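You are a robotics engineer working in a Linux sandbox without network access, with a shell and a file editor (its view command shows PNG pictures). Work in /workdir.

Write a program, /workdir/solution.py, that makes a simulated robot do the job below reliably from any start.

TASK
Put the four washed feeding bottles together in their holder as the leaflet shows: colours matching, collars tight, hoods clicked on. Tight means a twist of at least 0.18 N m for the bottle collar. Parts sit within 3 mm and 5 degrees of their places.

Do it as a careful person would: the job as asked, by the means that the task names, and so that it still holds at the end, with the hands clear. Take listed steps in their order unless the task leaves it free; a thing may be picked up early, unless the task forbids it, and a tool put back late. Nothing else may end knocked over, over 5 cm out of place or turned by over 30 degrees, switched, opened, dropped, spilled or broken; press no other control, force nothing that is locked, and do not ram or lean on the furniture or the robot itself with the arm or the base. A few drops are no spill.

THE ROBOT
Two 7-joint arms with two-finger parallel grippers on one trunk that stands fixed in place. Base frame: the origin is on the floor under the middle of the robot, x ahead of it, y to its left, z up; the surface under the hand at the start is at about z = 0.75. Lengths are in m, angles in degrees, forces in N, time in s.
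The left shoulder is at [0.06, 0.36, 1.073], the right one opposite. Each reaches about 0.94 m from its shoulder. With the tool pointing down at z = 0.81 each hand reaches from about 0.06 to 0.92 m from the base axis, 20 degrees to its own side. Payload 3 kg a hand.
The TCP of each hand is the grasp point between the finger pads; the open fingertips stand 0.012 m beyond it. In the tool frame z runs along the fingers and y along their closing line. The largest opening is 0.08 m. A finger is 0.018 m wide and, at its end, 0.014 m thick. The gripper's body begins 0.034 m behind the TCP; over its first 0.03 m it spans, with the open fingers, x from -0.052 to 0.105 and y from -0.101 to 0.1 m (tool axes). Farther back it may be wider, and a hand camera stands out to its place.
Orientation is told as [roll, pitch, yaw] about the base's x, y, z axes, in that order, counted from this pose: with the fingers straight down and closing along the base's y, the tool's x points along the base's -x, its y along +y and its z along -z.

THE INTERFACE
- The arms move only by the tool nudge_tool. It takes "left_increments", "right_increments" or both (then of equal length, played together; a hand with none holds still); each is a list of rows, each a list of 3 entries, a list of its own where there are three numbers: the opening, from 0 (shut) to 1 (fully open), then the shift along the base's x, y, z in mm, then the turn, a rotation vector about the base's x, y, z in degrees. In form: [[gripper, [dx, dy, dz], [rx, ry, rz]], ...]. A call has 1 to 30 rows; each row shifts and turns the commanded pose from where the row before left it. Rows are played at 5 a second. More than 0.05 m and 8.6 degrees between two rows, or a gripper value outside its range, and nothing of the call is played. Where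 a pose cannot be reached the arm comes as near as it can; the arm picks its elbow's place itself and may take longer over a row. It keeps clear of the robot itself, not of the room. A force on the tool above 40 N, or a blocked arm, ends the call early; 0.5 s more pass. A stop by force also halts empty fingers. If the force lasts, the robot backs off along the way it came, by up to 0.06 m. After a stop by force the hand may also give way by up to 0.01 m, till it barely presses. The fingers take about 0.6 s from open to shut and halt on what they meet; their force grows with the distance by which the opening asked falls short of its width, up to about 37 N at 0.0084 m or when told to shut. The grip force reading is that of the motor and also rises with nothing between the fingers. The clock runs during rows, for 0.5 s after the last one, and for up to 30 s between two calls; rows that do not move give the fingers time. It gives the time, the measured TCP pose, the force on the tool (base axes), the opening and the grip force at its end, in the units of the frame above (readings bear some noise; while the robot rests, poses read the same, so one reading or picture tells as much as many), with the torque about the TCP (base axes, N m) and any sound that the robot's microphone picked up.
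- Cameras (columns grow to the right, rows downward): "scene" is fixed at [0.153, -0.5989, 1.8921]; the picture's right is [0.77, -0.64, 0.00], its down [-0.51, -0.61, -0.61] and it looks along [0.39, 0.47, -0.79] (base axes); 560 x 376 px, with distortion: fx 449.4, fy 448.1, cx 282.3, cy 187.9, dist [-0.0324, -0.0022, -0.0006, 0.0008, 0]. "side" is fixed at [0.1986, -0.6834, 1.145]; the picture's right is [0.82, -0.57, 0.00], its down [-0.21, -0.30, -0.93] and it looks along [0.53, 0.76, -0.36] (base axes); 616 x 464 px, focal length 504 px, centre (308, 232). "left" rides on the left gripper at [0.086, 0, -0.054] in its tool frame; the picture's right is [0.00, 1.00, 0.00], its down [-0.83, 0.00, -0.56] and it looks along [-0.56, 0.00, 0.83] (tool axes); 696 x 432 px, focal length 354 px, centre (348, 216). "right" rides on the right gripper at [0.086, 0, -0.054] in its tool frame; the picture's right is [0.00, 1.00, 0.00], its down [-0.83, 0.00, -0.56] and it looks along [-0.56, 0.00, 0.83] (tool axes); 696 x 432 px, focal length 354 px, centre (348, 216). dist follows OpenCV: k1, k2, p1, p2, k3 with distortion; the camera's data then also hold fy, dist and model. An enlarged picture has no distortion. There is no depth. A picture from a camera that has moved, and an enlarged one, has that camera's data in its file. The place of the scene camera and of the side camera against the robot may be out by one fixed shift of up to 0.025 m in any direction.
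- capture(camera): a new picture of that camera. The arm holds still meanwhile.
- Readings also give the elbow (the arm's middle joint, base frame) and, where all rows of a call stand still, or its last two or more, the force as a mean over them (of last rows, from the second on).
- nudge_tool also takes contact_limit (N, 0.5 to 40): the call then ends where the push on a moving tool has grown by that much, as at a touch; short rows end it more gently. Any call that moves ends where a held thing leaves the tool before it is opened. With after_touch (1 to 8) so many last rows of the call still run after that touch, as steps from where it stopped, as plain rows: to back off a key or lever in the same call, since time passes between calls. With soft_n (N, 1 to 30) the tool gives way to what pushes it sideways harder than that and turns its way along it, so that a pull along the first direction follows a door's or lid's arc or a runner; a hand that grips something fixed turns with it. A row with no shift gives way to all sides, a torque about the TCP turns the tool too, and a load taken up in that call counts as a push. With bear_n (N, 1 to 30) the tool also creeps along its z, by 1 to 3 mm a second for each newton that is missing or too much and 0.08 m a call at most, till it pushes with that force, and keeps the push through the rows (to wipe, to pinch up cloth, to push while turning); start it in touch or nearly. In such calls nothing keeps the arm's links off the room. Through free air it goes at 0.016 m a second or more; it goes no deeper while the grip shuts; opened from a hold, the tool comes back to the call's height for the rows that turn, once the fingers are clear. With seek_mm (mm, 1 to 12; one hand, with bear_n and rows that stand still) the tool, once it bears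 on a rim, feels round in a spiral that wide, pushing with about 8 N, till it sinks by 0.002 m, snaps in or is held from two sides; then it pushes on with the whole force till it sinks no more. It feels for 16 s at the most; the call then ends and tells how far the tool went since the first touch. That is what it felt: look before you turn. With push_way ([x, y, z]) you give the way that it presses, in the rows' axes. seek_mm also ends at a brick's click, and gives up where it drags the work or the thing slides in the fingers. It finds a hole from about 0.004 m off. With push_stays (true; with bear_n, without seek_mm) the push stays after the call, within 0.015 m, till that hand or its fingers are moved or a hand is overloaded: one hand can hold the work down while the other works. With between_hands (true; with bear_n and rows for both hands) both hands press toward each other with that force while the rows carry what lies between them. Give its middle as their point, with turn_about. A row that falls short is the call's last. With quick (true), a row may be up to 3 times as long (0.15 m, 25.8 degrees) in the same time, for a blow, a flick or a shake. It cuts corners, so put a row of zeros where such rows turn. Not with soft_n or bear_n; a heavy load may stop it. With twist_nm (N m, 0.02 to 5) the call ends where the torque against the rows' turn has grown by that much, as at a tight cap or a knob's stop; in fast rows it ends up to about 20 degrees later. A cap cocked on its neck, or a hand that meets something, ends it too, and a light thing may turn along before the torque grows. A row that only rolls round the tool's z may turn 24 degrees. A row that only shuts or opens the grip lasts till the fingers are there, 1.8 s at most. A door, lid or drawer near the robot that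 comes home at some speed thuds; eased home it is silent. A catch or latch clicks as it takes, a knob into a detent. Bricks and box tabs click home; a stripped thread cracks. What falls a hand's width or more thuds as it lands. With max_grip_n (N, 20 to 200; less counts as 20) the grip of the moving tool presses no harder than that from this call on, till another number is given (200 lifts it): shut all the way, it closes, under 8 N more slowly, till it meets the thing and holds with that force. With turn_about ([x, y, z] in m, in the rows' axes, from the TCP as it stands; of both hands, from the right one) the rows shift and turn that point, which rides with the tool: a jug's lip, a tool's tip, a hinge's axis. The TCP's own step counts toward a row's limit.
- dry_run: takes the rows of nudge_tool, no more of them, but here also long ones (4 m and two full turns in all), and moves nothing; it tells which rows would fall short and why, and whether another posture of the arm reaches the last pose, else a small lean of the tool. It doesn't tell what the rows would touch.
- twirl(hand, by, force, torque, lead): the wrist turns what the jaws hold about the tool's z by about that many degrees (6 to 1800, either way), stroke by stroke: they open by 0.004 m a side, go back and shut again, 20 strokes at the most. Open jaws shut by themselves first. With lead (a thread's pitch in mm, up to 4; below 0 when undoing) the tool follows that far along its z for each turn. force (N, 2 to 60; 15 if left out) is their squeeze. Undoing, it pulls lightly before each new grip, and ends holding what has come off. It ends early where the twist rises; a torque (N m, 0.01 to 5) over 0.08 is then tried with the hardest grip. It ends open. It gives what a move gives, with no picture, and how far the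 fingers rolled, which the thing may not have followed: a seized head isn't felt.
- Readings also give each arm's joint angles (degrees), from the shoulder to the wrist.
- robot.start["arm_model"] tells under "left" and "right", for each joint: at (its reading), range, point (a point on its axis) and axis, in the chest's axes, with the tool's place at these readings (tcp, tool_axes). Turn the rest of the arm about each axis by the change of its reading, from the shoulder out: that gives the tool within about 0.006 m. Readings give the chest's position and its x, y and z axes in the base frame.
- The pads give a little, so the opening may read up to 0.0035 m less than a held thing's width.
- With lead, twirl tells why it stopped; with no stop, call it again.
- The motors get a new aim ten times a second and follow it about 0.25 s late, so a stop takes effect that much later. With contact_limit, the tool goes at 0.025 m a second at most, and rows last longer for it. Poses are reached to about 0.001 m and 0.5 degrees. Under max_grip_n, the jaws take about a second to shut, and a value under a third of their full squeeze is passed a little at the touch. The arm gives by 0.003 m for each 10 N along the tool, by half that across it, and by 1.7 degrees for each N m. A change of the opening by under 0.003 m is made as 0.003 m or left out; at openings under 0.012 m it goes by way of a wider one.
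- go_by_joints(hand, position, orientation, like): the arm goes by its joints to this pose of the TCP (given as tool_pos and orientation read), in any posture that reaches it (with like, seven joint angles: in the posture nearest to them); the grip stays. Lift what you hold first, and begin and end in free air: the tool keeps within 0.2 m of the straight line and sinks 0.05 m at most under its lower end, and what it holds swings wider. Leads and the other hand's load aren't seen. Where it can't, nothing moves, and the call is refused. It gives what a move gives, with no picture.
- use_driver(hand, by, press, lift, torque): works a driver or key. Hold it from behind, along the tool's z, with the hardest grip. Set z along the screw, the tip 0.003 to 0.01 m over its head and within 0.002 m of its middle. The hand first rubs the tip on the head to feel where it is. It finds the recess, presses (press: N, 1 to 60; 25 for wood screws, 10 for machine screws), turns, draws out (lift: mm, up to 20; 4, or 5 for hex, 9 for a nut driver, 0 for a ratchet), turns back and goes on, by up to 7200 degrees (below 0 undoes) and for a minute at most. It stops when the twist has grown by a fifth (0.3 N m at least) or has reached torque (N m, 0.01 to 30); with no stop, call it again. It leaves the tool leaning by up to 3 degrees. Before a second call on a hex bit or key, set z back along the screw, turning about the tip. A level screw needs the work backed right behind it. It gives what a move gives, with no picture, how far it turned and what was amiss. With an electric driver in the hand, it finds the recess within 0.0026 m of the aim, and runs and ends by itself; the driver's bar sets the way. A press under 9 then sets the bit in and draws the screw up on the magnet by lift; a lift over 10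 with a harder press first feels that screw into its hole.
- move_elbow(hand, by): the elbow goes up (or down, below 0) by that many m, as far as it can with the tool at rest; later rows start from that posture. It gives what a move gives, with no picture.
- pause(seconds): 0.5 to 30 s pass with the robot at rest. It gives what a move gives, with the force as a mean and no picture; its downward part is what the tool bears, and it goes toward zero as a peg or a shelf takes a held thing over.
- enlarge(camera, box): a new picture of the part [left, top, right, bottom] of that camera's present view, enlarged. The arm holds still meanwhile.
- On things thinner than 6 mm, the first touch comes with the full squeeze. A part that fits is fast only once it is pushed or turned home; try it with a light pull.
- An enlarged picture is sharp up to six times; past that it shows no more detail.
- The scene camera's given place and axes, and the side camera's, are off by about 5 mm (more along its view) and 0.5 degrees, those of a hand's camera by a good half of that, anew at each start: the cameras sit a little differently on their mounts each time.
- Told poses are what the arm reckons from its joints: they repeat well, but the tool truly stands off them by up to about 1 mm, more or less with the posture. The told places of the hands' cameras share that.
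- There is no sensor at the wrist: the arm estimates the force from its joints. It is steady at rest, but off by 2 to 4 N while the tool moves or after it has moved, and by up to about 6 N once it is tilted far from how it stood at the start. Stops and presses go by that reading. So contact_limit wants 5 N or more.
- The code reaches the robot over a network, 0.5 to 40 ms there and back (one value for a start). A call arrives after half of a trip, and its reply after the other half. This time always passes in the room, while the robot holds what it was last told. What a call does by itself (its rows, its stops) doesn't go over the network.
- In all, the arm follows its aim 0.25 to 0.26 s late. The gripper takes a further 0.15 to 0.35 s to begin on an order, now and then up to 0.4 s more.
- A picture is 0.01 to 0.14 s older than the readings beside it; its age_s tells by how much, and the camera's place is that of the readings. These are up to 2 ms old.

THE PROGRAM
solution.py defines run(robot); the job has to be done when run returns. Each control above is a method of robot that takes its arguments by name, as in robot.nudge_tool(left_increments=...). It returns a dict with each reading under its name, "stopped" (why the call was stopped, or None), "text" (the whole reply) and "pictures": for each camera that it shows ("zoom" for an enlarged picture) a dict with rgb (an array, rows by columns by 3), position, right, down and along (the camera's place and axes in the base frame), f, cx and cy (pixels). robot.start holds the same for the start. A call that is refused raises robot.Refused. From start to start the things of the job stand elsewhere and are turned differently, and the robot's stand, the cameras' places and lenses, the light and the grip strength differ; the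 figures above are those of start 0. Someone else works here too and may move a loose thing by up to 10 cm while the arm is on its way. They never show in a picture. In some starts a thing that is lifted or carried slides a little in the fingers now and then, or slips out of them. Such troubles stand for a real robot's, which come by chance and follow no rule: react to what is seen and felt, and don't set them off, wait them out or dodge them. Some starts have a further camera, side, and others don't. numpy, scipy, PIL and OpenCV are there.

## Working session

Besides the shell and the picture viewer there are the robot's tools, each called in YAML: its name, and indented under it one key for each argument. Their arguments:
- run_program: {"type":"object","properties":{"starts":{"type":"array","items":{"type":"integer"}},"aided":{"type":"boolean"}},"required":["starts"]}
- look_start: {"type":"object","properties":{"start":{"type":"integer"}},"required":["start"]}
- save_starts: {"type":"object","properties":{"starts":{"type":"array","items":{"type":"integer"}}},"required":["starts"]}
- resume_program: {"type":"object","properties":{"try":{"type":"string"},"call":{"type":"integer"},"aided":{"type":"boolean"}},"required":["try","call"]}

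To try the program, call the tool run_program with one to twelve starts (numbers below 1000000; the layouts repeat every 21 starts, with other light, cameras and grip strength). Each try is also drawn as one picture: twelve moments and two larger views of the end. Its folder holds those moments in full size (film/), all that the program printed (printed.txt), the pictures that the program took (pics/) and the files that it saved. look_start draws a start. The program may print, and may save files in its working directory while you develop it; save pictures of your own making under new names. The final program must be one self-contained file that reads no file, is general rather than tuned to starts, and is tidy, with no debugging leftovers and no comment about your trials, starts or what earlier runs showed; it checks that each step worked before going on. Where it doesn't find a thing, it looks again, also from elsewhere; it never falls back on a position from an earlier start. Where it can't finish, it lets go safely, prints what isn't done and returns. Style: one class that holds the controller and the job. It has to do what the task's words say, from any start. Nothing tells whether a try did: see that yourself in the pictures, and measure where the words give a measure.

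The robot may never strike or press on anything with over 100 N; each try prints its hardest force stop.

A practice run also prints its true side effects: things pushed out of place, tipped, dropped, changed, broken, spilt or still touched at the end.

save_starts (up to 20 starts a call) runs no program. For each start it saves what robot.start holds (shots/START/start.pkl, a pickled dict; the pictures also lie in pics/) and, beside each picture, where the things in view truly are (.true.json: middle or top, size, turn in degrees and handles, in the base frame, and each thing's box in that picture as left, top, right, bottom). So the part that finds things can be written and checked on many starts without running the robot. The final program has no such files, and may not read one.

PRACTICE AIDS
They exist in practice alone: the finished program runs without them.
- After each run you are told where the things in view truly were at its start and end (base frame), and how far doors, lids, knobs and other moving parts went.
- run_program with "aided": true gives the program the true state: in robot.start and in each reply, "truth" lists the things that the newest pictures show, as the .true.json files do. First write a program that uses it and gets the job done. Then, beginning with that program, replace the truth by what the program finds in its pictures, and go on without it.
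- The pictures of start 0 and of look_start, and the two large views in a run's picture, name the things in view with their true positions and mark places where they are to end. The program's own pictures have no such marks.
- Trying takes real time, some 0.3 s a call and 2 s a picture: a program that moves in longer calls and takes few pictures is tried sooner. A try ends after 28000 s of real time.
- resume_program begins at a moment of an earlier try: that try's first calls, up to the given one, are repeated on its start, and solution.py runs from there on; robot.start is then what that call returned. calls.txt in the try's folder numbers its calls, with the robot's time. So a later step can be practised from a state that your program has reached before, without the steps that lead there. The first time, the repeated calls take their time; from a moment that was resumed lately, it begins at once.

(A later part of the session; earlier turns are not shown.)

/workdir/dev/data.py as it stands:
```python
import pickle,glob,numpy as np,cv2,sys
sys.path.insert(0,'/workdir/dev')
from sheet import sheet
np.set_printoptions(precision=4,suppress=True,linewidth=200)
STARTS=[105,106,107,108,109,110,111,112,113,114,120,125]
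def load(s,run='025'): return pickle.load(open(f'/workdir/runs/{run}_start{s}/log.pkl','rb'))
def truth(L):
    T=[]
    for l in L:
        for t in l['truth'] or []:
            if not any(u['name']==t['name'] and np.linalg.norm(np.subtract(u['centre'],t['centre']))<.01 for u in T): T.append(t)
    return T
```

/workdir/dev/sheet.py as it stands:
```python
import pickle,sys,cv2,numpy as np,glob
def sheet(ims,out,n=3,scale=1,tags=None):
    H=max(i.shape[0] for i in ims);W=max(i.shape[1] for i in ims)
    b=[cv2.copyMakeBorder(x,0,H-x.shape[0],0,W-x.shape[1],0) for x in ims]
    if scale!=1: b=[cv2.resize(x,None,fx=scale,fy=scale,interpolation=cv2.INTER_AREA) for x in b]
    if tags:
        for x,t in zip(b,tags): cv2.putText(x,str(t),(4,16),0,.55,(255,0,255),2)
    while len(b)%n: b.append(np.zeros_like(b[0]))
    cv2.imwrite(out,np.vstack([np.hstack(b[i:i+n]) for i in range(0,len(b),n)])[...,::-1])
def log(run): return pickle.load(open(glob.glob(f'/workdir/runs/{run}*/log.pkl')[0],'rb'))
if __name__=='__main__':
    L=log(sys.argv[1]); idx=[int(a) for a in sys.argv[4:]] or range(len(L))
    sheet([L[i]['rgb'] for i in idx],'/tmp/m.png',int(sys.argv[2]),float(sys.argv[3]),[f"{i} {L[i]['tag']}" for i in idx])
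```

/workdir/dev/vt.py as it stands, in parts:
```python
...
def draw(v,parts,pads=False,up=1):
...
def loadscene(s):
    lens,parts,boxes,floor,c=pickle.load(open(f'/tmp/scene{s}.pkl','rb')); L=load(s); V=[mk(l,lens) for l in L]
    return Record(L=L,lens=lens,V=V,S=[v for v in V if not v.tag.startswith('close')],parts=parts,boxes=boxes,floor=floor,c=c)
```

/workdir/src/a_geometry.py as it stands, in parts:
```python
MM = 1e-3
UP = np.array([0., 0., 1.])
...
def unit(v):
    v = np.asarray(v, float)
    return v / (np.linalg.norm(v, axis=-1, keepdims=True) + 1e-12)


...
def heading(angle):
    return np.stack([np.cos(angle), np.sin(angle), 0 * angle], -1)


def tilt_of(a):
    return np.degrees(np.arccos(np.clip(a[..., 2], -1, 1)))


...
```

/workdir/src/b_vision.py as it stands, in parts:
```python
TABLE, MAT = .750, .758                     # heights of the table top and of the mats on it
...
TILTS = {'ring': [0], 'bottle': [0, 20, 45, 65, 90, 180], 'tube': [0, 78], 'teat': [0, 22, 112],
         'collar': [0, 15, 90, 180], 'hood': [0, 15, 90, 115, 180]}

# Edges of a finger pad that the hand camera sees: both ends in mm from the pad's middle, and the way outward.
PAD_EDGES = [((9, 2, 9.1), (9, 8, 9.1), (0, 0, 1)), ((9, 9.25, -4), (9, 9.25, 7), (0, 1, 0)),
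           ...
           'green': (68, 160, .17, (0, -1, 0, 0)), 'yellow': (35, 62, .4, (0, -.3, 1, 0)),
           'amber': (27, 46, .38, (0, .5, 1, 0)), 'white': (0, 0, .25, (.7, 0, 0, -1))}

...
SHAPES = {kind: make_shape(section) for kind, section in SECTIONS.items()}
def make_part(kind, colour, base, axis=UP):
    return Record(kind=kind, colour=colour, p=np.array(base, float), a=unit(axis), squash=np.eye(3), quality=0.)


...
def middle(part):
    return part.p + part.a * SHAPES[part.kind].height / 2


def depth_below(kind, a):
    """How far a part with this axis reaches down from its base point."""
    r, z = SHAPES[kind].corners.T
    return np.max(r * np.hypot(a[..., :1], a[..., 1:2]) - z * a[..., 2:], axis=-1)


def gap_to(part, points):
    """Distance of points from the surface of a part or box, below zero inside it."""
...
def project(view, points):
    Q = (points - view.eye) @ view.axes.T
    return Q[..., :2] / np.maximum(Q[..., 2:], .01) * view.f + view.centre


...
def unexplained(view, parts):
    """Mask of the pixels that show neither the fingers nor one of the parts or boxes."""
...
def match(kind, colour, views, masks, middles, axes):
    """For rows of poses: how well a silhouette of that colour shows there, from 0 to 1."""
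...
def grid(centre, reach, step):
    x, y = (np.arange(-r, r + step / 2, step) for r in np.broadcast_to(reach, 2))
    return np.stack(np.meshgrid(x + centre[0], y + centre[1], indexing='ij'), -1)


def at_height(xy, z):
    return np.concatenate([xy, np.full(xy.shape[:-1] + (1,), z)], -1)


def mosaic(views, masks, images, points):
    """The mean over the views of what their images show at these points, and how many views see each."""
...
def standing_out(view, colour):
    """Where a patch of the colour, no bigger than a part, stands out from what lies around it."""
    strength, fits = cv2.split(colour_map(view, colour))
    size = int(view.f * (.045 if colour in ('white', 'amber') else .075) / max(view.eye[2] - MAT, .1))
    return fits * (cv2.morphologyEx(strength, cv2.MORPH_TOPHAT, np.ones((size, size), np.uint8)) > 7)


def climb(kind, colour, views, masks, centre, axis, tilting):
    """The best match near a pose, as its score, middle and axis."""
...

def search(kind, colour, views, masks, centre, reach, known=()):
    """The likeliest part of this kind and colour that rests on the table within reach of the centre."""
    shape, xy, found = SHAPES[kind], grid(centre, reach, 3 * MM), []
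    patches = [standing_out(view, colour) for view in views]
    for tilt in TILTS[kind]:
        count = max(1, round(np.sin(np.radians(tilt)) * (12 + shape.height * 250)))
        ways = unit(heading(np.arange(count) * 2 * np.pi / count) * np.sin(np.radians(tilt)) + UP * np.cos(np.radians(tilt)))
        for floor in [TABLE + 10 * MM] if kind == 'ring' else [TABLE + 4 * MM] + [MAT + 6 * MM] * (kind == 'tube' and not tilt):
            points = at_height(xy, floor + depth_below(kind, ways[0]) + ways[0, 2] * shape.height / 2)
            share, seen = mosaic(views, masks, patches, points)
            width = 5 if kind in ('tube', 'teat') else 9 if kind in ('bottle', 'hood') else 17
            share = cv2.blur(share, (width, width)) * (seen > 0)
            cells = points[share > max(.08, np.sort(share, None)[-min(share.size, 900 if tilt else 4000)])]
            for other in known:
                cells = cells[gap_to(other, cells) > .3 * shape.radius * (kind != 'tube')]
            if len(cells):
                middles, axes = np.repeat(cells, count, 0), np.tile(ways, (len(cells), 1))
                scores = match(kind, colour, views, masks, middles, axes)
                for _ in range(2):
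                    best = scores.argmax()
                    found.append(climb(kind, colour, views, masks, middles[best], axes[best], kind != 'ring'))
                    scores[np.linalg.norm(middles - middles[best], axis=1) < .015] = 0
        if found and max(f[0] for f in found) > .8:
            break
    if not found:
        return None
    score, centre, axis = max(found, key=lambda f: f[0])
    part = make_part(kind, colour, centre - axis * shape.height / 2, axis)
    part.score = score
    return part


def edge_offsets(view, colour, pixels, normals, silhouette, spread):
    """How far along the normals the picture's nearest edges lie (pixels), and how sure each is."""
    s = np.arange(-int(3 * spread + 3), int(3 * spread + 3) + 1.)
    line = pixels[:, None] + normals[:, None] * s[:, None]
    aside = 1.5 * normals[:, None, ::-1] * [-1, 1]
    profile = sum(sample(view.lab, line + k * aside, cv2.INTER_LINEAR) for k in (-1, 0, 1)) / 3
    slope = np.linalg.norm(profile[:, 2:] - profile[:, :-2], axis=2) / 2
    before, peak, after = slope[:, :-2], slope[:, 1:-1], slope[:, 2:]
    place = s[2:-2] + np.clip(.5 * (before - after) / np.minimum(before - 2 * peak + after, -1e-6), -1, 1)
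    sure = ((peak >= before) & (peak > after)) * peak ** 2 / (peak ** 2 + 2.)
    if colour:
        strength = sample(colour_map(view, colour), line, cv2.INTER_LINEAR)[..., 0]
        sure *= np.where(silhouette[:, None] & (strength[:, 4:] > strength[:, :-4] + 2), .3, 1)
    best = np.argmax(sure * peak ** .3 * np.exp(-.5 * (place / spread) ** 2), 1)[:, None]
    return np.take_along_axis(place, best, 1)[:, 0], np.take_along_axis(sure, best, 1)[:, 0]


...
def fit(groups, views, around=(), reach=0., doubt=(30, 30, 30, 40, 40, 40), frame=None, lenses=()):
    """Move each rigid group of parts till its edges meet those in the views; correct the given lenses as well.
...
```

View /tmp/m.png

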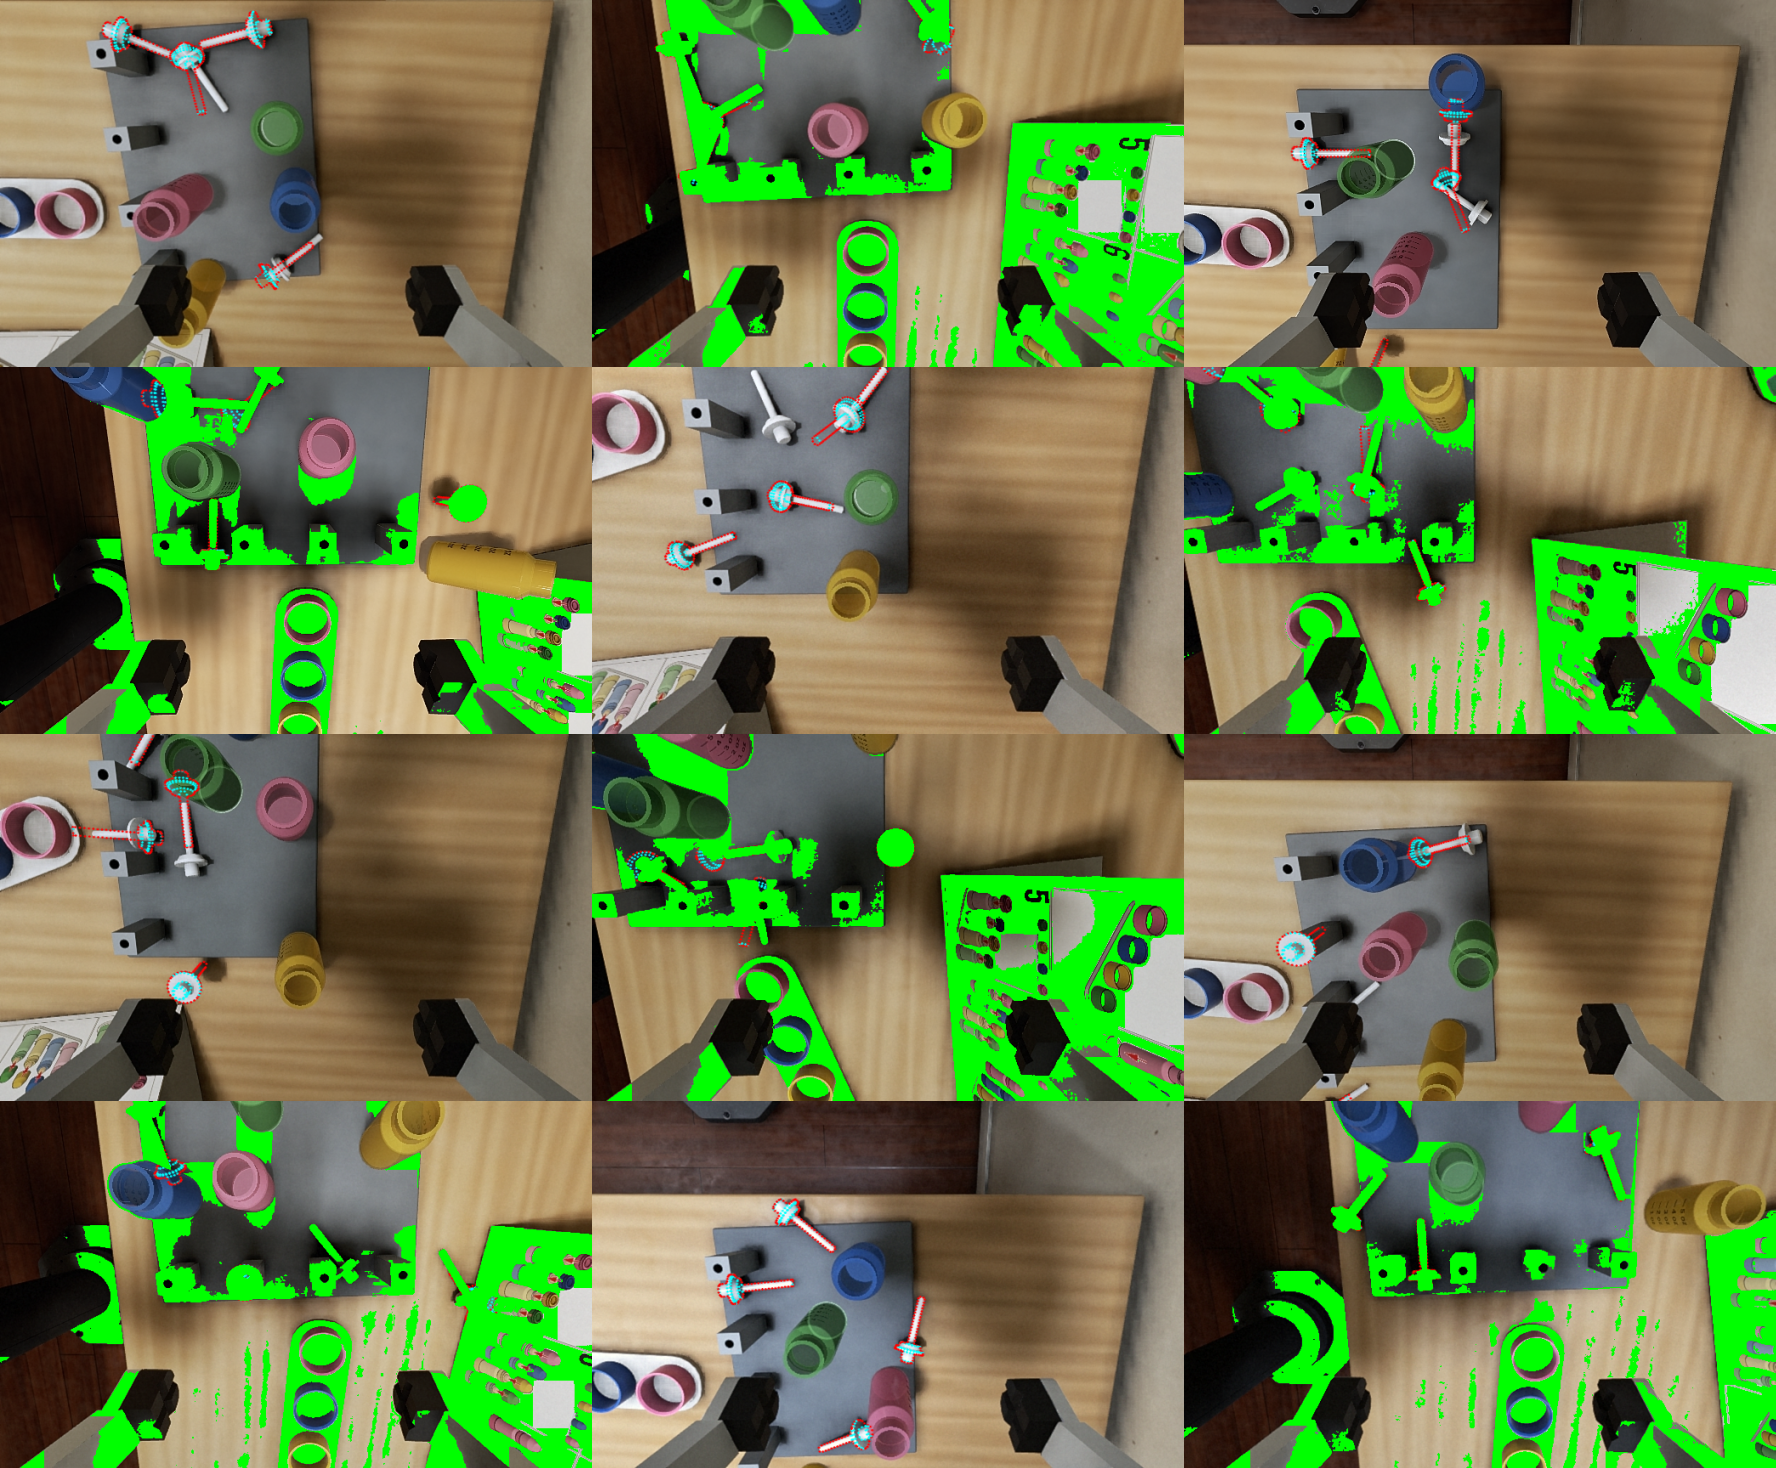

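```bash
cd /workdir; python3 - <<'E'
s=open('src/b_vision.py').read()
s=s.replace("'white': (0, 0, .25, (.7, 0, 0, -1))","'white': (0, 0, .25, (.45, 0, 0, -.3))")
old=s[s.index("def search("):s.index("def edge_offsets")]
new='''def search(kind, colour, views, masks, centre, reach, known=()):
    """The likeliest part of this kind and colour that rests on the table within reach of the centre."""
    shape, xy, found = SHAPES[kind], grid(centre, reach, 3 * MM), []
    patches = [standing_out(view, colour) for view in views]
    for tilt in TILTS[kind]:
        count = max(1, round(np.sin(np.radians(tilt)) * (12 + shape.height * 300)))
        ways = unit(heading(np.arange(count) * 2 * np.pi / count) * np.sin(np.radians(tilt)) + UP * np.cos(np.radians(tilt)))
        for floor in FLOORS.get(kind, [TABLE + 4 * MM]):
            points = at_height(xy, floor + depth_below(kind, ways[0]) + ways[0, 2] * shape.height / 2)
            thick = UP * 27 * MM * (kind == 'tube' and not tilt)
            share, seen = mosaic(views, masks, patches, points + thick)
            width = 3 if kind == 'tube' and tilt else 17 if kind in ('ring', 'collar') else int(shape.radius / 3e-3)
            share = cv2.blur(share * (seen > 0), (width, width))
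            for other in known:
                share[gap_to(other, points) < .3 * shape.radius * (kind != 'tube')] = 0
            cells = points[share > max(.08, np.sort(share, None)[-min(share.size, 900 if tilt else 4000)])]
            if len(cells):
                middles, axes = np.repeat(cells, count, 0), np.tile(ways, (len(cells), 1))
                scores = match(kind, colour, views, masks, middles, axes)
                for _ in range(2):
                    best = scores.argmax()
                    found.append(climb(kind, colour, views, masks, middles[best], axes[best], kind != 'ring'))
                    scores[np.linalg.norm(middles - middles[best], axis=1) < .015] = 0
        if found and max(f[0] for f in found) > .8:
            break
    if not found:
        return None
    score, centre, axis = max(found, key=lambda f: f[0])
    part = make_part(kind, colour, centre - axis * shape.height / 2, axis)
    part.score = score
    return part


'''
s=s.replace(old,new)
s=s.replace("""         'collar': [0, 15, 90, 180], 'hood': [0, 15, 90, 115, 180]}
""","""         'collar': [0, 15, 90, 180], 'hood': [0, 15, 90, 115, 180]}
FLOORS = {'ring': [TABLE + 10 * MM], 'tube': [TABLE, MAT, MAT + 8 * MM]}
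""")
open('src/b_vision.py','w').write(s)
E
cat > /tmp/t2.py <<'E'
import sys; sys.path.insert(0,'/workdir/dev')
from vt import *
for s in map(int,sys.argv[1:]):
    W=loadscene(s); known=[p for p in W.parts if p.kind!='tube']; boxes=W.boxes[:2]; S=W.S[:6]; t0=time.time(); out=[]
    T=[t for t in truth(W.L) if 'tube' in t['name']]
    for i in range(5):
        p=search('tube','white',S,[unexplained(v,known+boxes) for v in S],W.c+[.02,0,0],(.3,.6),known+boxes)
        if not p: break
        fit([[p]],S,known+boxes,reach=.004); known.append(p)
        t=min(T,key=lambda t:np.linalg.norm(middle(p)-t['centre']))
        out.append(f"[s{p.score:.2f} q{p.quality:.2f} e{np.linalg.norm(middle(p)-t['centre'])/MM:.0f} t{tilt_of(p.a):.0f}/{t['tilt']} z{p.p[2]-depth_below('tube',p.a):.3f}]")
    print(s,len(T),f'{time.time()-t0:.0f}s',*out,flush=True)
E
export OMP_NUM_THREADS=1 OPENBLAS_NUM_THREADS=1; python3 /tmp/t2.py 105 106 107 108 109 110 > /tmp/o1 & python3 /tmp/t2.py 111 112 113 114 120 125 > /tmp/o2; wait; cat /tmp/o1 /tmp/o2
```

```text
105 4 12s [s0.94 q0.78 e2 t78/78 z0.758] [s0.87 q0.70 e2 t78/78 z0.758] [s0.89 q0.76 e2 t79/78 z0.757] [s0.70 q0.54 e1 t77/78 z0.757] [s0.36 q0.17 e485 t77/78 z0.751]
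106 4 13s [s0.91 q0.76 e3 t71/71 z0.751] [s0.90 q0.71 e3 t79/78 z0.760] [s0.84 q0.63 e3 t78/78 z0.760] [s0.79 q0.65 e3 t0/0 z0.752] [s0.48 q0.44 e497 t79/0 z0.765]
107 4 15s [s0.88 q0.72 e1 t79/78 z0.758] [s0.90 q0.70 e2 t79/78 z0.759] [s0.86 q0.73 e1 t78/78 z0.758] [s0.61 q0.41 e5 t7/0 z0.751] [s0.45 q0.23 e145 t12/0 z0.774]
108 4 14s [s0.90 q0.76 e2 t79/78 z0.759] [s0.86 q0.86 e2 t78/78 z0.758] [s0.79 q0.68 e3 t0/0 z0.752] [s0.43 q0.22 e176 t76/69 z0.750] [s0.60 q0.19 e155 t72/0 z0.762]
109 4 15s [s0.92 q0.83 e1 t78/78 z0.757] [s0.91 q0.74 e1 t78/78 z0.757] [s0.88 q0.67 e1 t85/85 z0.750] [s0.86 q0.72 e1 t79/78 z0.758] [s0.53 q0.21 e210 t5/85 z0.760]
110 4 16s [s0.90 q0.76 e1 t78/78 z0.759] [s0.90 q0.70 e1 t78/78 z0.758] [s0.88 q0.75 e1 t71/71 z0.750] [s0.72 q0.66 e7 t69/78 z0.758] [s0.53 q0.14 e156 t74/71 z0.764]
111 4 14s [s0.89 q0.64 e2 t78/78 z0.759] [s0.83 q0.62 e1 t73/73 z0.752] [s0.73 q0.62 e2 t0/0 z0.751] [s0.69 q0.53 e2 t79/78 z0.758] [s0.44 q0.58 e512 t70/0 z0.753]
112 4 11s [s0.91 q0.73 e2 t77/78 z0.757] [s0.88 q0.60 e2 t77/78 z0.758] [s0.73 q0.38 e6 t7/0 z0.752] [s0.72 q0.54 e3 t1/0 z0.752] [s0.40 q0.23 e118 t3/78 z0.758]
113 4 12s [s0.83 q0.70 e1 t0/0 z0.751] [s0.94 q0.80 e1 t78/78 z0.759] [s0.83 q0.64 e1 t78/78 z0.759] [s0.73 q0.52 e2 t86/85 z0.751] [s0.54 q0.20 e139 t22/0 z0.764]
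114 4 12s [s0.86 q0.72 e1 t79/78 z0.758] [s0.85 q0.49 e2 t77/78 z0.750] [s0.72 q0.46 e1 t4/0 z0.766] [s0.66 q0.13 e56 t12/78 z0.750] [s0.53 q0.17 e109 t7/78 z0.744]
120 4 14s [s0.94 q0.68 e3 t77/77 z0.758] [s0.80 q0.61 e2 t78/78 z0.759] [s0.80 q0.57 e2 t72/71 z0.752] [s0.78 q0.61 e2 t0/0 z0.751] [s0.48 q0.67 e478 t69/0 z0.756]
125 4 14s [s0.93 q0.77 e2 t72/71 z0.751] [s0.90 q0.76 e2 t85/85 z0.751] [s0.89 q0.70 e2 t78/78 z0.759] [s0.87 q0.65 e2 t78/78 z0.758] [s0.31 q0.16 e48 t6/78 z0.756]
```

```bash
cd /workdir; cat > /tmp/t1.py <<'E'
import sys; sys.path.insert(0,'/workdir/dev')
from vt import *
ims=[]
for s in [108,114]:
    W=loadscene(s)
    print([(t['centre'],t['tilt']) for t in truth(W.L) if 'tube' in t['name']])
    for v in W.S[:6]:
        im=draw(v,[])
        for t in truth(W.L):
            if 'tube' in t['name']:
                x,y=project(v,np.array(t['centre'])); cv2.circle(im,(int(x),int(y)),4,(255,0,0),1)
        ims.append(im)
sheet(ims,'/tmp/m.png',3,.8)
E
OMP_NUM_THREADS=1 python3 /tmp/t1.py
```

```text
[([0.399, 0.464, 0.765], 69), ([0.541, 0.456, 0.77], 78), ([0.623, 0.383, 0.77], 78), ([0.792, 0.355, 0.791], 0)]
[([0.749, 0.22, 0.77], 78), ([0.654, 0.197, 0.807], 0), ([0.549, 0.345, 0.77], 78), ([0.906, 0.189, 0.762], 78)]
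```

View /tmp/m.png

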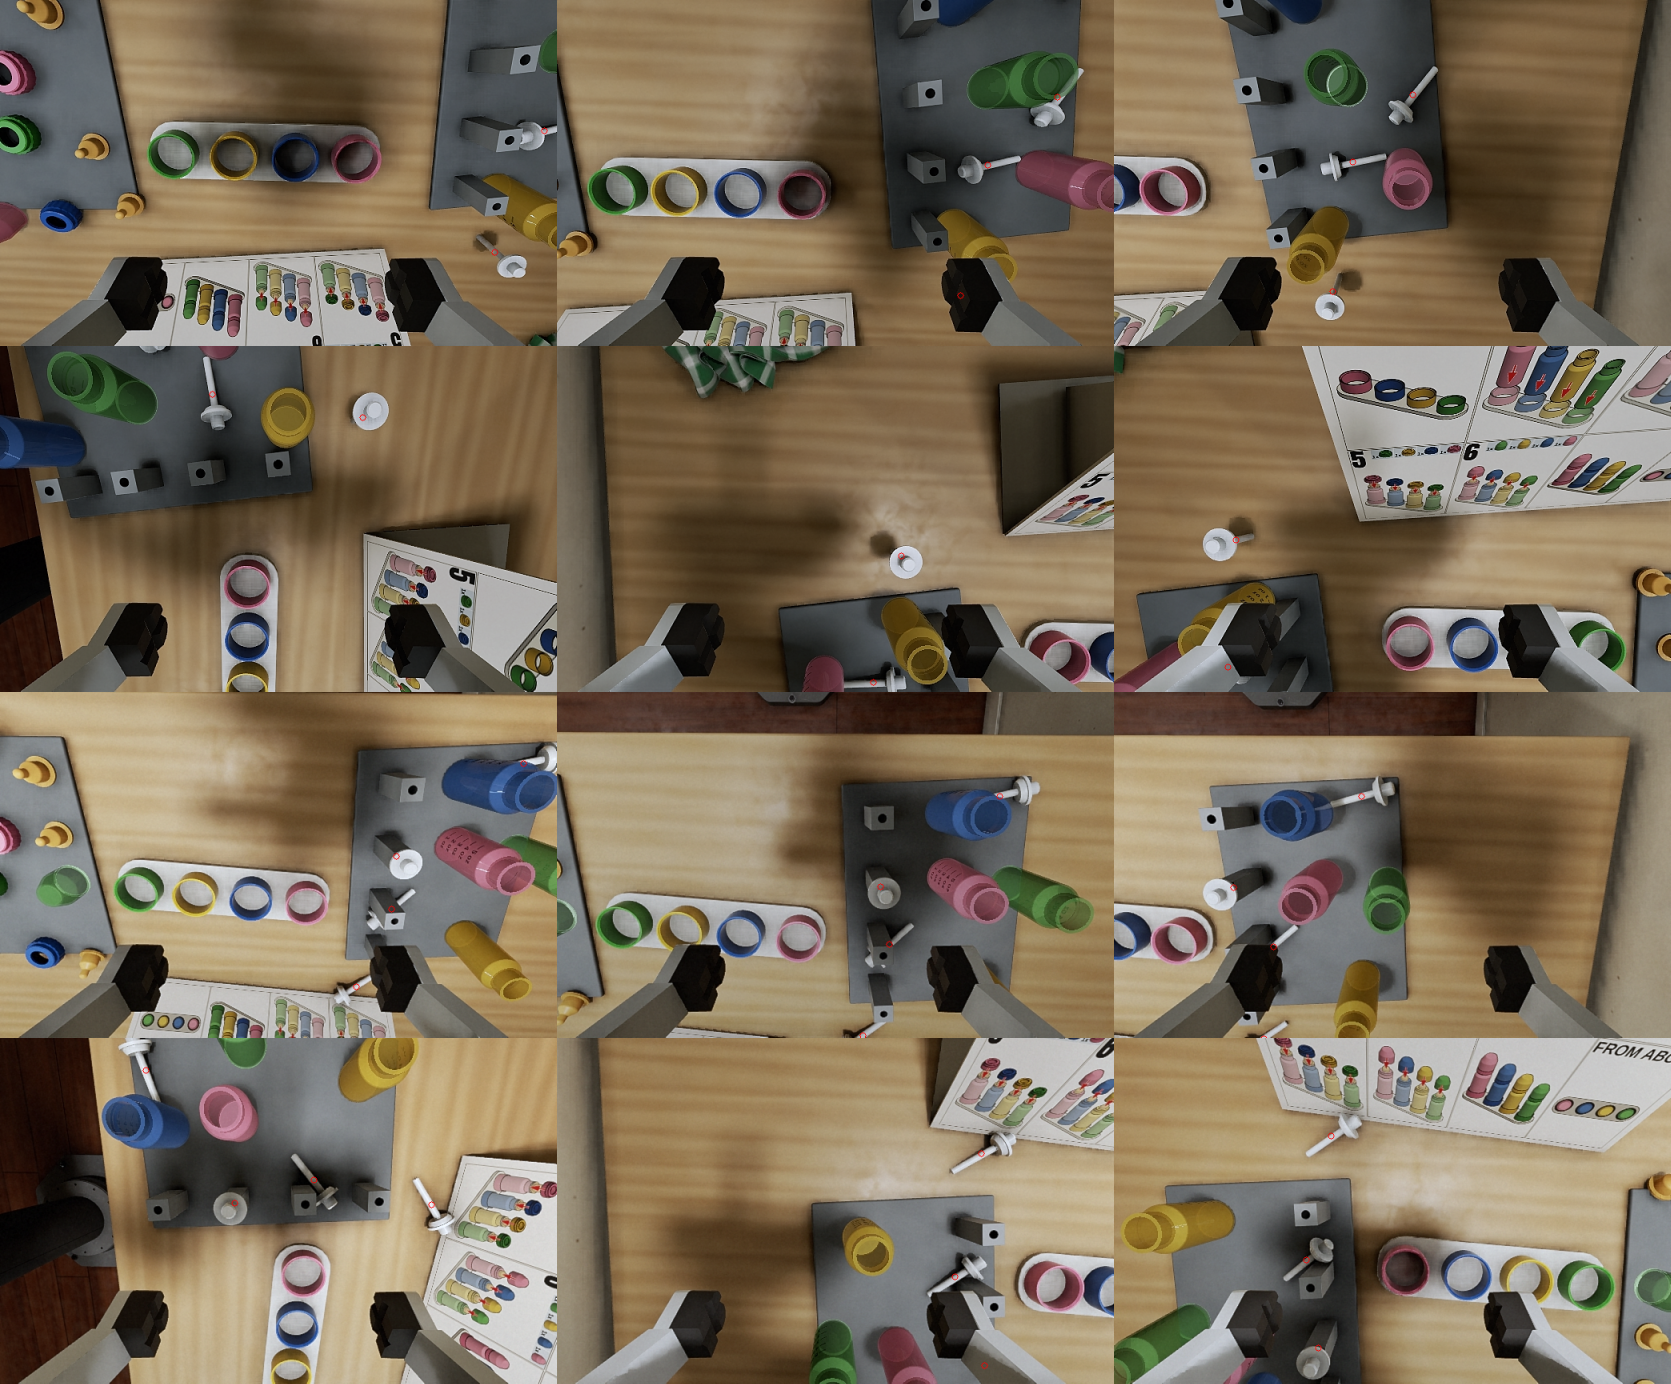

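```bash
cd /workdir; cat dev/e8.py dev/e9.py dev/e10.py dev/e11.py dev/e12.py; for r in 015 016 017; do echo == $r; cut -c1-200 runs/${r}_start0/printed.txt | tail -25; done
```

```text
def st(x,h,tag,b):
    T=x.r.capture(camera='side')['truth']; o=[]
    for nm in('feeding','tube','teat','holder'):
        t=min([t for t in T if nm in t['name']],key=lambda t:np.linalg.norm(np.array(t['centre'][:2])-b[:2])); o.append((t['centre'],t['yaw']) if nm in('holder','collar') else t['yaw'])
    x.show(h,tag); print('      ',*o)
def pick(x,h,kind,p,hz,R,g,shut=0,**k):
    x.move(h,np.r_[p[:2],.98],R,g=g); x.move(h,np.array(p)+[0,0,.09],R,fine=True)
    p,_=see(x,h,kind,p,z=2,R=14); p[2]=.758
    x.move(h,p+[0,0,hz+.03],R,fine=True); x.move(h,p+[0,0,hz],R,fine=True,step=.01)
    pt,at=totool(x,h,p,UP)
    x.grip(h,shut,**k); x.show(h,'gripped'); x.rel(h,[0,0,.2]); x.show(h,'lifted')
    inhand(x,h,kind,pt,at); print(pt,at); return pt,at
def main(x):
    h='right'; b=np.array([.669,.0185,.760]); side=x.pic('side'); R=rpy(0,0,0)
    pt,at=pick(x,h,'collar',[.6755,-.1627,.758],.016,R,.8)
    R=rpy(0,0,90)
    x.move(h,b+[0,0,.17]-R@pt,R,fine=True)
    b,_=see(x,h,'bottle',b,R=3); b[2]=.76
    x.move(h,b+[0,0,.125]-R@pt,R,fine=True,step=.01); x.show(h,'above')
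    down(x,h,30,6,tag='seat')
    x.zoom('side',b+[0,0,.12],6,'collar',side)
    for i in range(8):
        x.call('nudge_tool',right_increments=[[0,[0,0,0],[0,0,0]]]*2+[[0,[0,0,0],[0,0,-3]]]*8+[[0,[0,0,0],[0,0,0]]]*2,twist_nm=.4,bear_n=6); st(x,h,'turn',b)
    x.zoom('side',b+[0,0,.12],6,'collar',side)
def st(x,h,tag,b):
    T=x.r.capture(camera='side')['truth']; o=[]
    for nm in('feeding','tube','teat','holder'):
        t=min([t for t in T if nm in t['name']],key=lambda t:np.linalg.norm(np.array(t['centre'][:2])-b[:2])); o.append((t['centre'],t['yaw']) if nm in('holder','collar') else t['yaw'])
    x.show(h,tag); print('      ',*o)
def pick(x,h,kind,p,hz,R,g,shut=0,**k):
    x.move(h,np.r_[p[:2],.98],R,g=g); x.move(h,np.array(p)+[0,0,.09],R,fine=True)
    p,_=see(x,h,kind,p,z=2,R=14); p[2]=.758
    x.move(h,p+[0,0,hz+.03],R,fine=True); x.move(h,p+[0,0,hz],R,fine=True,step=.01)
    pt,at=totool(x,h,p,UP)
    x.grip(h,shut,**k); x.show(h,'gripped'); x.rel(h,[0,0,.2]); x.show(h,'lifted')
    inhand(x,h,kind,pt,at); print(pt,at); return pt,at
def main(x):
    h='right'; b=np.array([.670,.0187,.760]); side=x.pic('side'); x.g[h]=0
    for k in range(3):
        x.grip(h,.75); x.rel(h,[0,0,.02]); x.move(h,[.670,.0187,.93],rpy(0,0,0))
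        c,_=see(x,h,'collar',b+[0,0,.104],z=2,R=4)
        x.move(h,[.670,.0187,.90],rpy(0,0,90))
        x.move(h,[c[0],c[1],.8815],rpy(0,0,90),fine=True); x.grip(h,0); x.show(h,'grip')
        for i in range(4):
            x.call('nudge_tool',right_increments=[[0,[0,0,0],[0,0,0]]]*2+[[0,[0,0,0],[0,0,-4]]]*12+[[0,[0,0,0],[0,0,0]]]*2,twist_nm=.4,bear_n=6); st(x,h,'turn',b)
    x.zoom('side',b+[0,0,.12],6,'collar',side)
def st(x,h,tag,b):
    T=x.r.capture(camera='side')['truth']; o=[]
    for nm in('feeding','tube','teat','holder'):
        t=min([t for t in T if nm in t['name']],key=lambda t:np.linalg.norm(np.array(t['centre'][:2])-b[:2])); o.append((t['centre'],t['yaw']) if nm in('holder','collar') else t['yaw'])
    x.show(h,tag); print('      ',*o)
def pick(x,h,kind,p,hz,R,g,shut=0,**k):
    x.move(h,np.r_[p[:2],.98],R,g=g); x.move(h,np.array(p)+[0,0,.09],R,fine=True)
    p,_=see(x,h,kind,p,z=2,R=14); p[2]=.758
    x.move(h,p+[0,0,hz+.03],R,fine=True); x.move(h,p+[0,0,hz],R,fine=True,step=.01)
    pt,at=totool(x,h,p,UP)
    x.grip(h,shut,**k); x.show(h,'gripped'); x.rel(h,[0,0,.2]); x.show(h,'lifted')
    inhand(x,h,kind,pt,at); print(pt,at); return pt,at
def byaw(x,b):
    T=x.r.capture(camera='side')['truth']
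    return [min([t for t in T if nm in t['name']],key=lambda t:np.linalg.norm(np.array(t['centre'][:2])-b[:2]))['yaw'] for nm in('feeding','tube','teat')]
def main(x):
    h='right'; b=np.array([.672,.019,.760]); x.g[h]=0
    x.grip(h,.75); x.rel(h,[0,0,.02]); x.move(h,[.672,.019,.90],rpy(0,0,0)); x.move(h,[.672,.019,.90],rpy(0,0,90))
    x.move(h,[.672,.019,.8805],rpy(0,0,90),fine=True); x.grip(h,0); x.show(h,'grip')
    y0=x.st[h+'_orientation'][2]-np.array(byaw(x,b))
    for F in(2,8,15,22,30):
        T=[]
        for i in range(9):
            r=x.call('nudge_tool',right_increments=[[0,[0,0,0],[0,0,0]]]*(4 if i==0 else 0)+[[0,[0,0,0],[0,0,-1]]]*4,bear_n=F); T.append(r[h+'_torque'][2])
        x.show(h,str(F)); print('   ',T,np.mean(T),'rel',(x.st[h+'_orientation'][2]-np.array(byaw(x,b))-y0+180)%360-180)
def dry(x,h,p,R,tag=''):
    r=x.r.dry_run(**{h+'_increments':x.rows(h,p,R,.01)}); print('dry',tag,{k:v for k,v in r.items() if k not in('pictures','truth')})
def main(x):
    b=np.array([.672,.019,.760]); x.g['right']=0; side=x.pic('side')
    x.grip('right',.75); x.rel('right',[0,0,.12]); x.move('right',[.672,.019,1.0],rpy(0,0,0)); x.move('right',[.672,.019,1.0],rpy(0,0,90)); x.move('right',[.672,.019,1.0],rpy(0,0,180))
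    x.show('right'); print(x.st['right_joint angles'],x.st['left_tool_pos'])
    x.zoom('side',[.672,.019,1.05],2.5,'r180',side)
    x.move('right',[.672,-.2,1.05],rpy(0,0,180))
    R=frame([np.cos(.05),0,-np.sin(.05)],UP)
    r=x.call('go_by_joints',hand='left',position=[.58,.019,.95],orientation=list(euler(R)),like=[37,40,1,109,-139,66,-16]); x.show('left','gbj'); print(r['left_joint angles'],r['left_elbow'])
    x.move('left',[.60,.019,.812],R,g=.8,fine=True); x.show('left'); print(x.st['left_joint angles'],x.st['left_elbow'])
    x.pic('left','pre'); x.zoom('side',[.55,.019,.85],2,'pre',side)
    x.move('left',[.668,.019,.812],R,fine=True,contact_limit=8); x.show('left')
    x.grip('left',0); x.show('left','grip'); x.pic('left','hold'); x.zoom('side',[.6,.019,.85],2.5,'hold',side); x.pic('scene')
    x.move('right',[.672,.019,1.02],rpy(0,0,180)); x.show('right')
    dry(x,'right',[.672,.019,.8805],rpy(0,0,180),'180')
    dry(x,'right',[.672,.019,.8805],rpy(0,0,150),'150')
    dry(x,'right',[.672,.019,.8805],rpy(0,0,90),'90')
    dry(x,'right',[.672,.019,.8805],rpy(0,0,10),'10')
    dry(x,'right',[.672,.019,.8805],rpy(0,-20,180),'180 tilt')
    x.zoom('side',[.65,.019,.95],2,'both',side)
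def byaw(x,b):
    T=x.r.capture(camera='side')['truth']
    return [min([t for t in T if nm in t['name']],key=lambda t:np.linalg.norm(np.array(t['centre'][:2])-b[:2]))['yaw'] for nm in('feeding','teat')]
def main(x):
    h='right'; b=np.array([.671,.018,.760]); x.g['right']=.75; x.g['left']=0; side=x.pic('side')
    x.move(h,[.671,.0183,.93],rpy(0,0,195)); x.show(h)
    x.move(h,[.671,.0183,.881],rpy(0,0,195),contact_limit=6); x.show(h); x.show('left')
    x.zoom('side',[.65,.019,.92],4,'both',side); x.pic('left')
    x.grip(h,0); x.show(h,'grip'); x.show('left'); print(byaw(x,b))
    for i in range(24):
        r=x.call('nudge_tool',right_increments=[[0,[0,0,0],[0,0,-1]]]*2+[[0,[0,0,0],[0,0,0]]]*3)
        print(i,r['right_orientation'],r['right_force'],r['right_torque'],'L',r['left_orientation'],r['left_torque'],byaw(x,b) if i%3==0 else '',r['stopped'],[l for l in r['text'].split('\n') if 'sound' in l])
        if r['right_torque'][2]>.9 or r['stopped']: break
    x.zoom('side',[.65,.019,.92],4,'both',side); x.pic('left')
== 015
  see collar  [ 0.6753 -0.1643  0.7583] [0. 0. 1.] tilt 0.0 q 0.63
gripped 148.4 [0.6756, -0.1648, 0.7741] [-0.1, -0.1, 0.2] F [1.0, 0.2, 0.3] T [0.04, 0.23, 0.04] w 0.0488 37.2 
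lifted 149.9 [0.6754, -0.1644, 0.9736] [-0.1, 0.0, 0.3] F [-1.0, -0.7, -0.2] T [0.0, 0.07, 0.11] w 0.0488 37.5 
  see collar  held [ 0.6758 -0.1651  0.9605] [0.0089 0.0012 1.    ] tilt 0.5 q 0.55
   in tool [-0.3276 -0.535  12.8548] [-0.0106 -0.0006 -0.9999]
[ 0.0006 -0.0002  0.0164] [ 0.0017  0.0017 -1.    ]
  see bottle  [0.6695 0.0184 0.7611] [0. 0. 1.] tilt 0.0 q 0.37
above 160.5 [0.6699, 0.0189, 0.9014] [0.1, 0.1, 89.8] F [-0.6, -0.7, -1.8] T [0.12, 0.13, 0.0] w 0.0488 36.8 
seat 162.6 [0.6696, 0.0201, 0.8905] [0.1, 0.2, 89.8] F [-2.5, -1.3, -0.5] T [0.08, -0.28, 0.02] w 0.0488 36.8 ['stopped in row 8 (right hand): the force on the tool changed by as much as was asked']
turn 165.6 [0.6703, 0.0195, 0.88] [0.1, 0.4, 65.8] F [-3.2, -2.5, 6.4] T [0.0, 0.12, 0.11] w 0.0488 37.1 
       -119.0 104.0 -77.0 ([0.671, 0.134, 0.767], -91.0)
turn 168.5 [0.6703, 0.019, 0.8798] [0.1, 0.0, 41.8] F [-2.4, 0.2, 5.4] T [-0.25, -0.03, 0.04] w 0.0488 37.0 
       -120.0 103.0 -78.0 ([0.671, 0.134, 0.767], -91.0)
turn 171.4 [0.6704, 0.0191, 0.8797] [0.0, 0.0, 17.9] F [-1.2, -0.2, 6.5] T [-0.16, 0.19, 0.09] w 0.0488 37.2 
       -121.0 102.0 -79.0 ([0.671, 0.134, 0.767], -91.0)
turn 174.4 [0.6707, 0.019, 0.8795] [-0.1, 0.1, -5.9] F [-2.6, -1.7, 5.3] T [-0.17, 0.06, 0.17] w 0.0488 37.0 
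       -122.0 101.0 -80.0 ([0.671, 0.134, 0.767], -91.0)
turn 177.3 [0.6708, 0.0188, 0.8793] [-0.2, 0.0, -30.0] F [-3.8, -2.4, 6.3] T [-0.2, -0.05, -0.04] w 0.0488 36.6 
       -123.0 100.0 -81.0 ([0.671, 0.134, 0.767], -91.0)
turn 180.7 [0.6704, 0.0184, 0.8789] [0.0, 0.1, -54.0] F [-4.5, -1.7, 5.2] T [-0.36, 0.06, 0.18] w 0.0488 37.2 
       -124.0 99.0 -82.0 ([0.671, 0.135, 0.767], -91.0)
turn 183.6 [0.6703, 0.0186, 0.8789] [-0.1, 0.2, -78.1] F [-4.3, -2.8, 6.0] T [-0.05, 0.11, 0.13] w 0.0488 37.1 
       -124.0 99.0 -82.0 ([0.671, 0.135, 0.767], -91.0)
turn 186.6 [0.6701, 0.0184, 0.8786] [0.0, 0.4, -102.1] F [-2.5, -1.5, 6.4] T [0.04, 0.39, 0.0] w 0.0488 37.1 
       -125.0 97.0 -84.0 ([0.671, 0.135, 0.767], -91.0)
== 016
       -128.0 94.0 -87.0 ([0.672, 0.135, 0.767], -91.0)
turn 213.1 [0.6705, 0.0183, 0.8798] [-0.3, -0.3, -54.0] F [-2.0, -0.7, 5.8] T [-0.32, 0.23, 0.08] w 0.048 37.1 
       -129.0 93.0 -88.0 ([0.672, 0.135, 0.767], -91.0)
turn 216.8 [0.6709, 0.0189, 0.8793] [-0.6, -0.1, -102.1] F [-3.1, 0.5, 6.2] T [-0.11, 0.13, 0.06] w 0.048 37.0 
       -130.0 92.0 -89.0 ([0.672, 0.135, 0.767], -91.0)
  see collar  [0.6716 0.0185 0.8631] [0. 0. 1.] tilt 0.0 q 0.48
grip 231.4 [0.6711, 0.0186, 0.8822] [0.1, 0.1, 90.1] F [1.1, -0.3, 2.6] T [-0.06, 0.27, -0.07] w 0.0484 36.7 
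turn 236.3 [0.6716, 0.0188, 0.8818] [0.2, 0.3, 41.9] F [-2.9, -1.0, 5.5] T [-0.04, 0.05, 0.05] w 0.0484 36.5 
       -131.0 91.0 -90.0 ([0.672, 0.135, 0.767], -91.0)
turn 240.1 [0.6717, 0.019, 0.8815] [0.0, 0.0, -5.9] F [-2.9, -1.9, 6.6] T [0.03, 0.05, 0.08] w 0.0484 37.0 
       -133.0 89.0 -92.0 ([0.672, 0.135, 0.767], -91.0)
turn 243.8 [0.6714, 0.019, 0.881] [0.1, 0.0, -54.0] F [-3.1, -0.9, 5.9] T [-0.24, 0.07, -0.07] w 0.0484 37.1 
       -134.0 88.0 -93.0 ([0.672, 0.135, 0.767], -91.0)
turn 248.8 [0.6717, 0.0194, 0.8804] [0.1, 0.2, -102.1] F [-2.5, -0.5, 4.5] T [-0.04, -0.08, 0.06] w 0.0484 36.5 
       -136.0 86.0 -95.0 ([0.672, 0.135, 0.767], -91.0)
  see collar  [0.6726 0.0188 0.8617] [0. 0. 1.] tilt 0.0 q 0.48
grip 263.9 [0.6726, 0.0187, 0.8817] [0.0, 0.0, 90.2] F [-0.1, 1.1, 0.3] T [-0.14, -0.01, 0.08] w 0.0478 36.8 
turn 267.6 [0.6722, 0.0199, 0.8815] [-0.2, 0.4, 42.1] F [-1.6, -2.5, 4.7] T [0.0, -0.03, 0.07] w 0.0478 37.0 
       -138.0 84.0 -98.0 ([0.672, 0.135, 0.767], -91.0)
turn 273.4 [0.6724, 0.0194, 0.8815] [-0.1, -0.2, -5.9] F [-2.2, -1.5, 7.1] T [-0.22, 0.14, 0.1] w 0.0478 36.7 
       177.0 39.0 -143.0 ([0.672, 0.135, 0.767], -91.0)
turn 277.5 [0.672, 0.0188, 0.8811] [-0.2, -0.2, -53.7] F [-0.8, -0.1, 7.0] T [-0.45, 0.34, 0.1] w 0.0478 37.0 
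       130.0 -9.0 169.0 ([0.672, 0.135, 0.767], -91.0)
turn 281.6 [0.672, 0.0198, 0.8812] [-0.3, 0.1, -101.7] F [-1.7, -1.0, 4.0] T [-0.05, 0.17, 0.15] w 0.0478 36.8 
       82.0 -56.0 121.0 ([0.673, 0.135, 0.767], -91.0)
== 017
grip 295.8 [0.6718, 0.0191, 0.8798] [0.1, 0.0, 90.0] F [-3.1, -0.9, -0.1] T [0.01, -0.24, -0.01] w 0.0486 37.0 
2 308.5 [0.6714, 0.0198, 0.8792] [0.0, -0.1, 53.8] F [-1.6, -1.8, 2.8] T [-0.09, -0.26, 0.07] w 0.0486 37.2 
    [0.06, 0.18, 0.08, 0.07, 0.11, 0.14, 0.19, -0.01, 0.07] 0.0988888888888889 rel [-0.2  0.8 -0.2]
8 321.2 [0.6721, 0.0195, 0.8793] [0.1, -0.2, 18.0] F [-2.8, -0.9, 8.8] T [-0.06, -0.14, 0.23] w 0.0486 36.7 
    [0.18, 0.11, 0.16, 0.08, 0.13, 0.25, 0.09, 0.17, 0.23] 0.15555555555555556 rel [-1.  0. -1.]
15 333.8 [0.6728, 0.0201, 0.8782] [0.4, 0.0, -18.0] F [-2.9, -2.2, 15.9] T [0.07, 0.02, 0.17] w 0.0486 36.7 
    [0.23, 0.08, 0.0, 0.2, 0.19, 0.26, 0.18, 0.19, 0.17] 0.16666666666666666 rel [-3. -2. -2.]
22 346.7 [0.6731, 0.02, 0.8741] [0.2, -0.1, -53.8] F [-7.1, -5.5, 26.4] T [-0.25, 0.7, 0.21] w 0.0488 36.8 
    [0.28, 0.32, 0.16, 0.26, 0.08, 0.18, 0.23, 0.32, 0.21] 0.22666666666666668 rel [-8.8 -6.8 -6.8]
30 359.3 [0.6743, 0.0207, 0.8741] [0.2, 0.4, -85.3] F [-0.6, -0.3, 2.4] T [-0.09, 0.08, 0.13] w 0.0488 36.4 ['stops so far: 2, the hardest at 40 N', 'stopped in row 1 (right hand): the force on the to
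    [0.3, 0.04, 0.26, 0.11, 0.34, 0.29, 0.38, 0.25, 0.13] 0.23333333333333334 rel [-12.3  -9.3  -9.3]
```

```bash
cd /workdir; grep dry runs/018_start0/printed.txt | cut -c1-600; python3 - <<'E'
import sys; sys.path.insert(0,'dev')
from sheet import *
L=log('018')
print([(i,l['tag'],l['cam']) for i,l in enumerate(L)])
M=log('019')
print([(i,l['tag'],l['cam']) for i,l in enumerate(M)])
ims=[l['rgb'] for l in L if l['cam']=='side']+[l['rgb'] for l in M if l['cam']=='side'][:2]
sheet(ims[:6],'/tmp/m.png',3,1)
E
```

```text
dry 180 {'stopped': None, 'text': 'every row is in reach', 'every row is in reach': ''}
dry 150 {'stopped': None, 'text': 'every row is in reach', 'every row is in reach': ''}
dry 90 {'stopped': None, 'text': 'every row is in reach', 'every row is in reach': ''}
dry 10 {'stopped': None, 'text': 'every row is in reach', 'every row is in reach': ''}
dry 180 tilt {'stopped': None, 'text': 'every row is in reach', 'every row is in reach': ''}
[(0, '', 'side'), (1, 'r180', 'side'), (2, 'pre', 'left'), (3, 'pre', 'side'), (4, 'hold', 'left'), (5, 'hold', 'side'), (6, '', 'scene'), (7, 'both', 'side')]
[(0, '', 'side'), (1, 'both', 'side'), (2, '', 'left'), (3, 'both', 'side'), (4, '', 'left')]
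```

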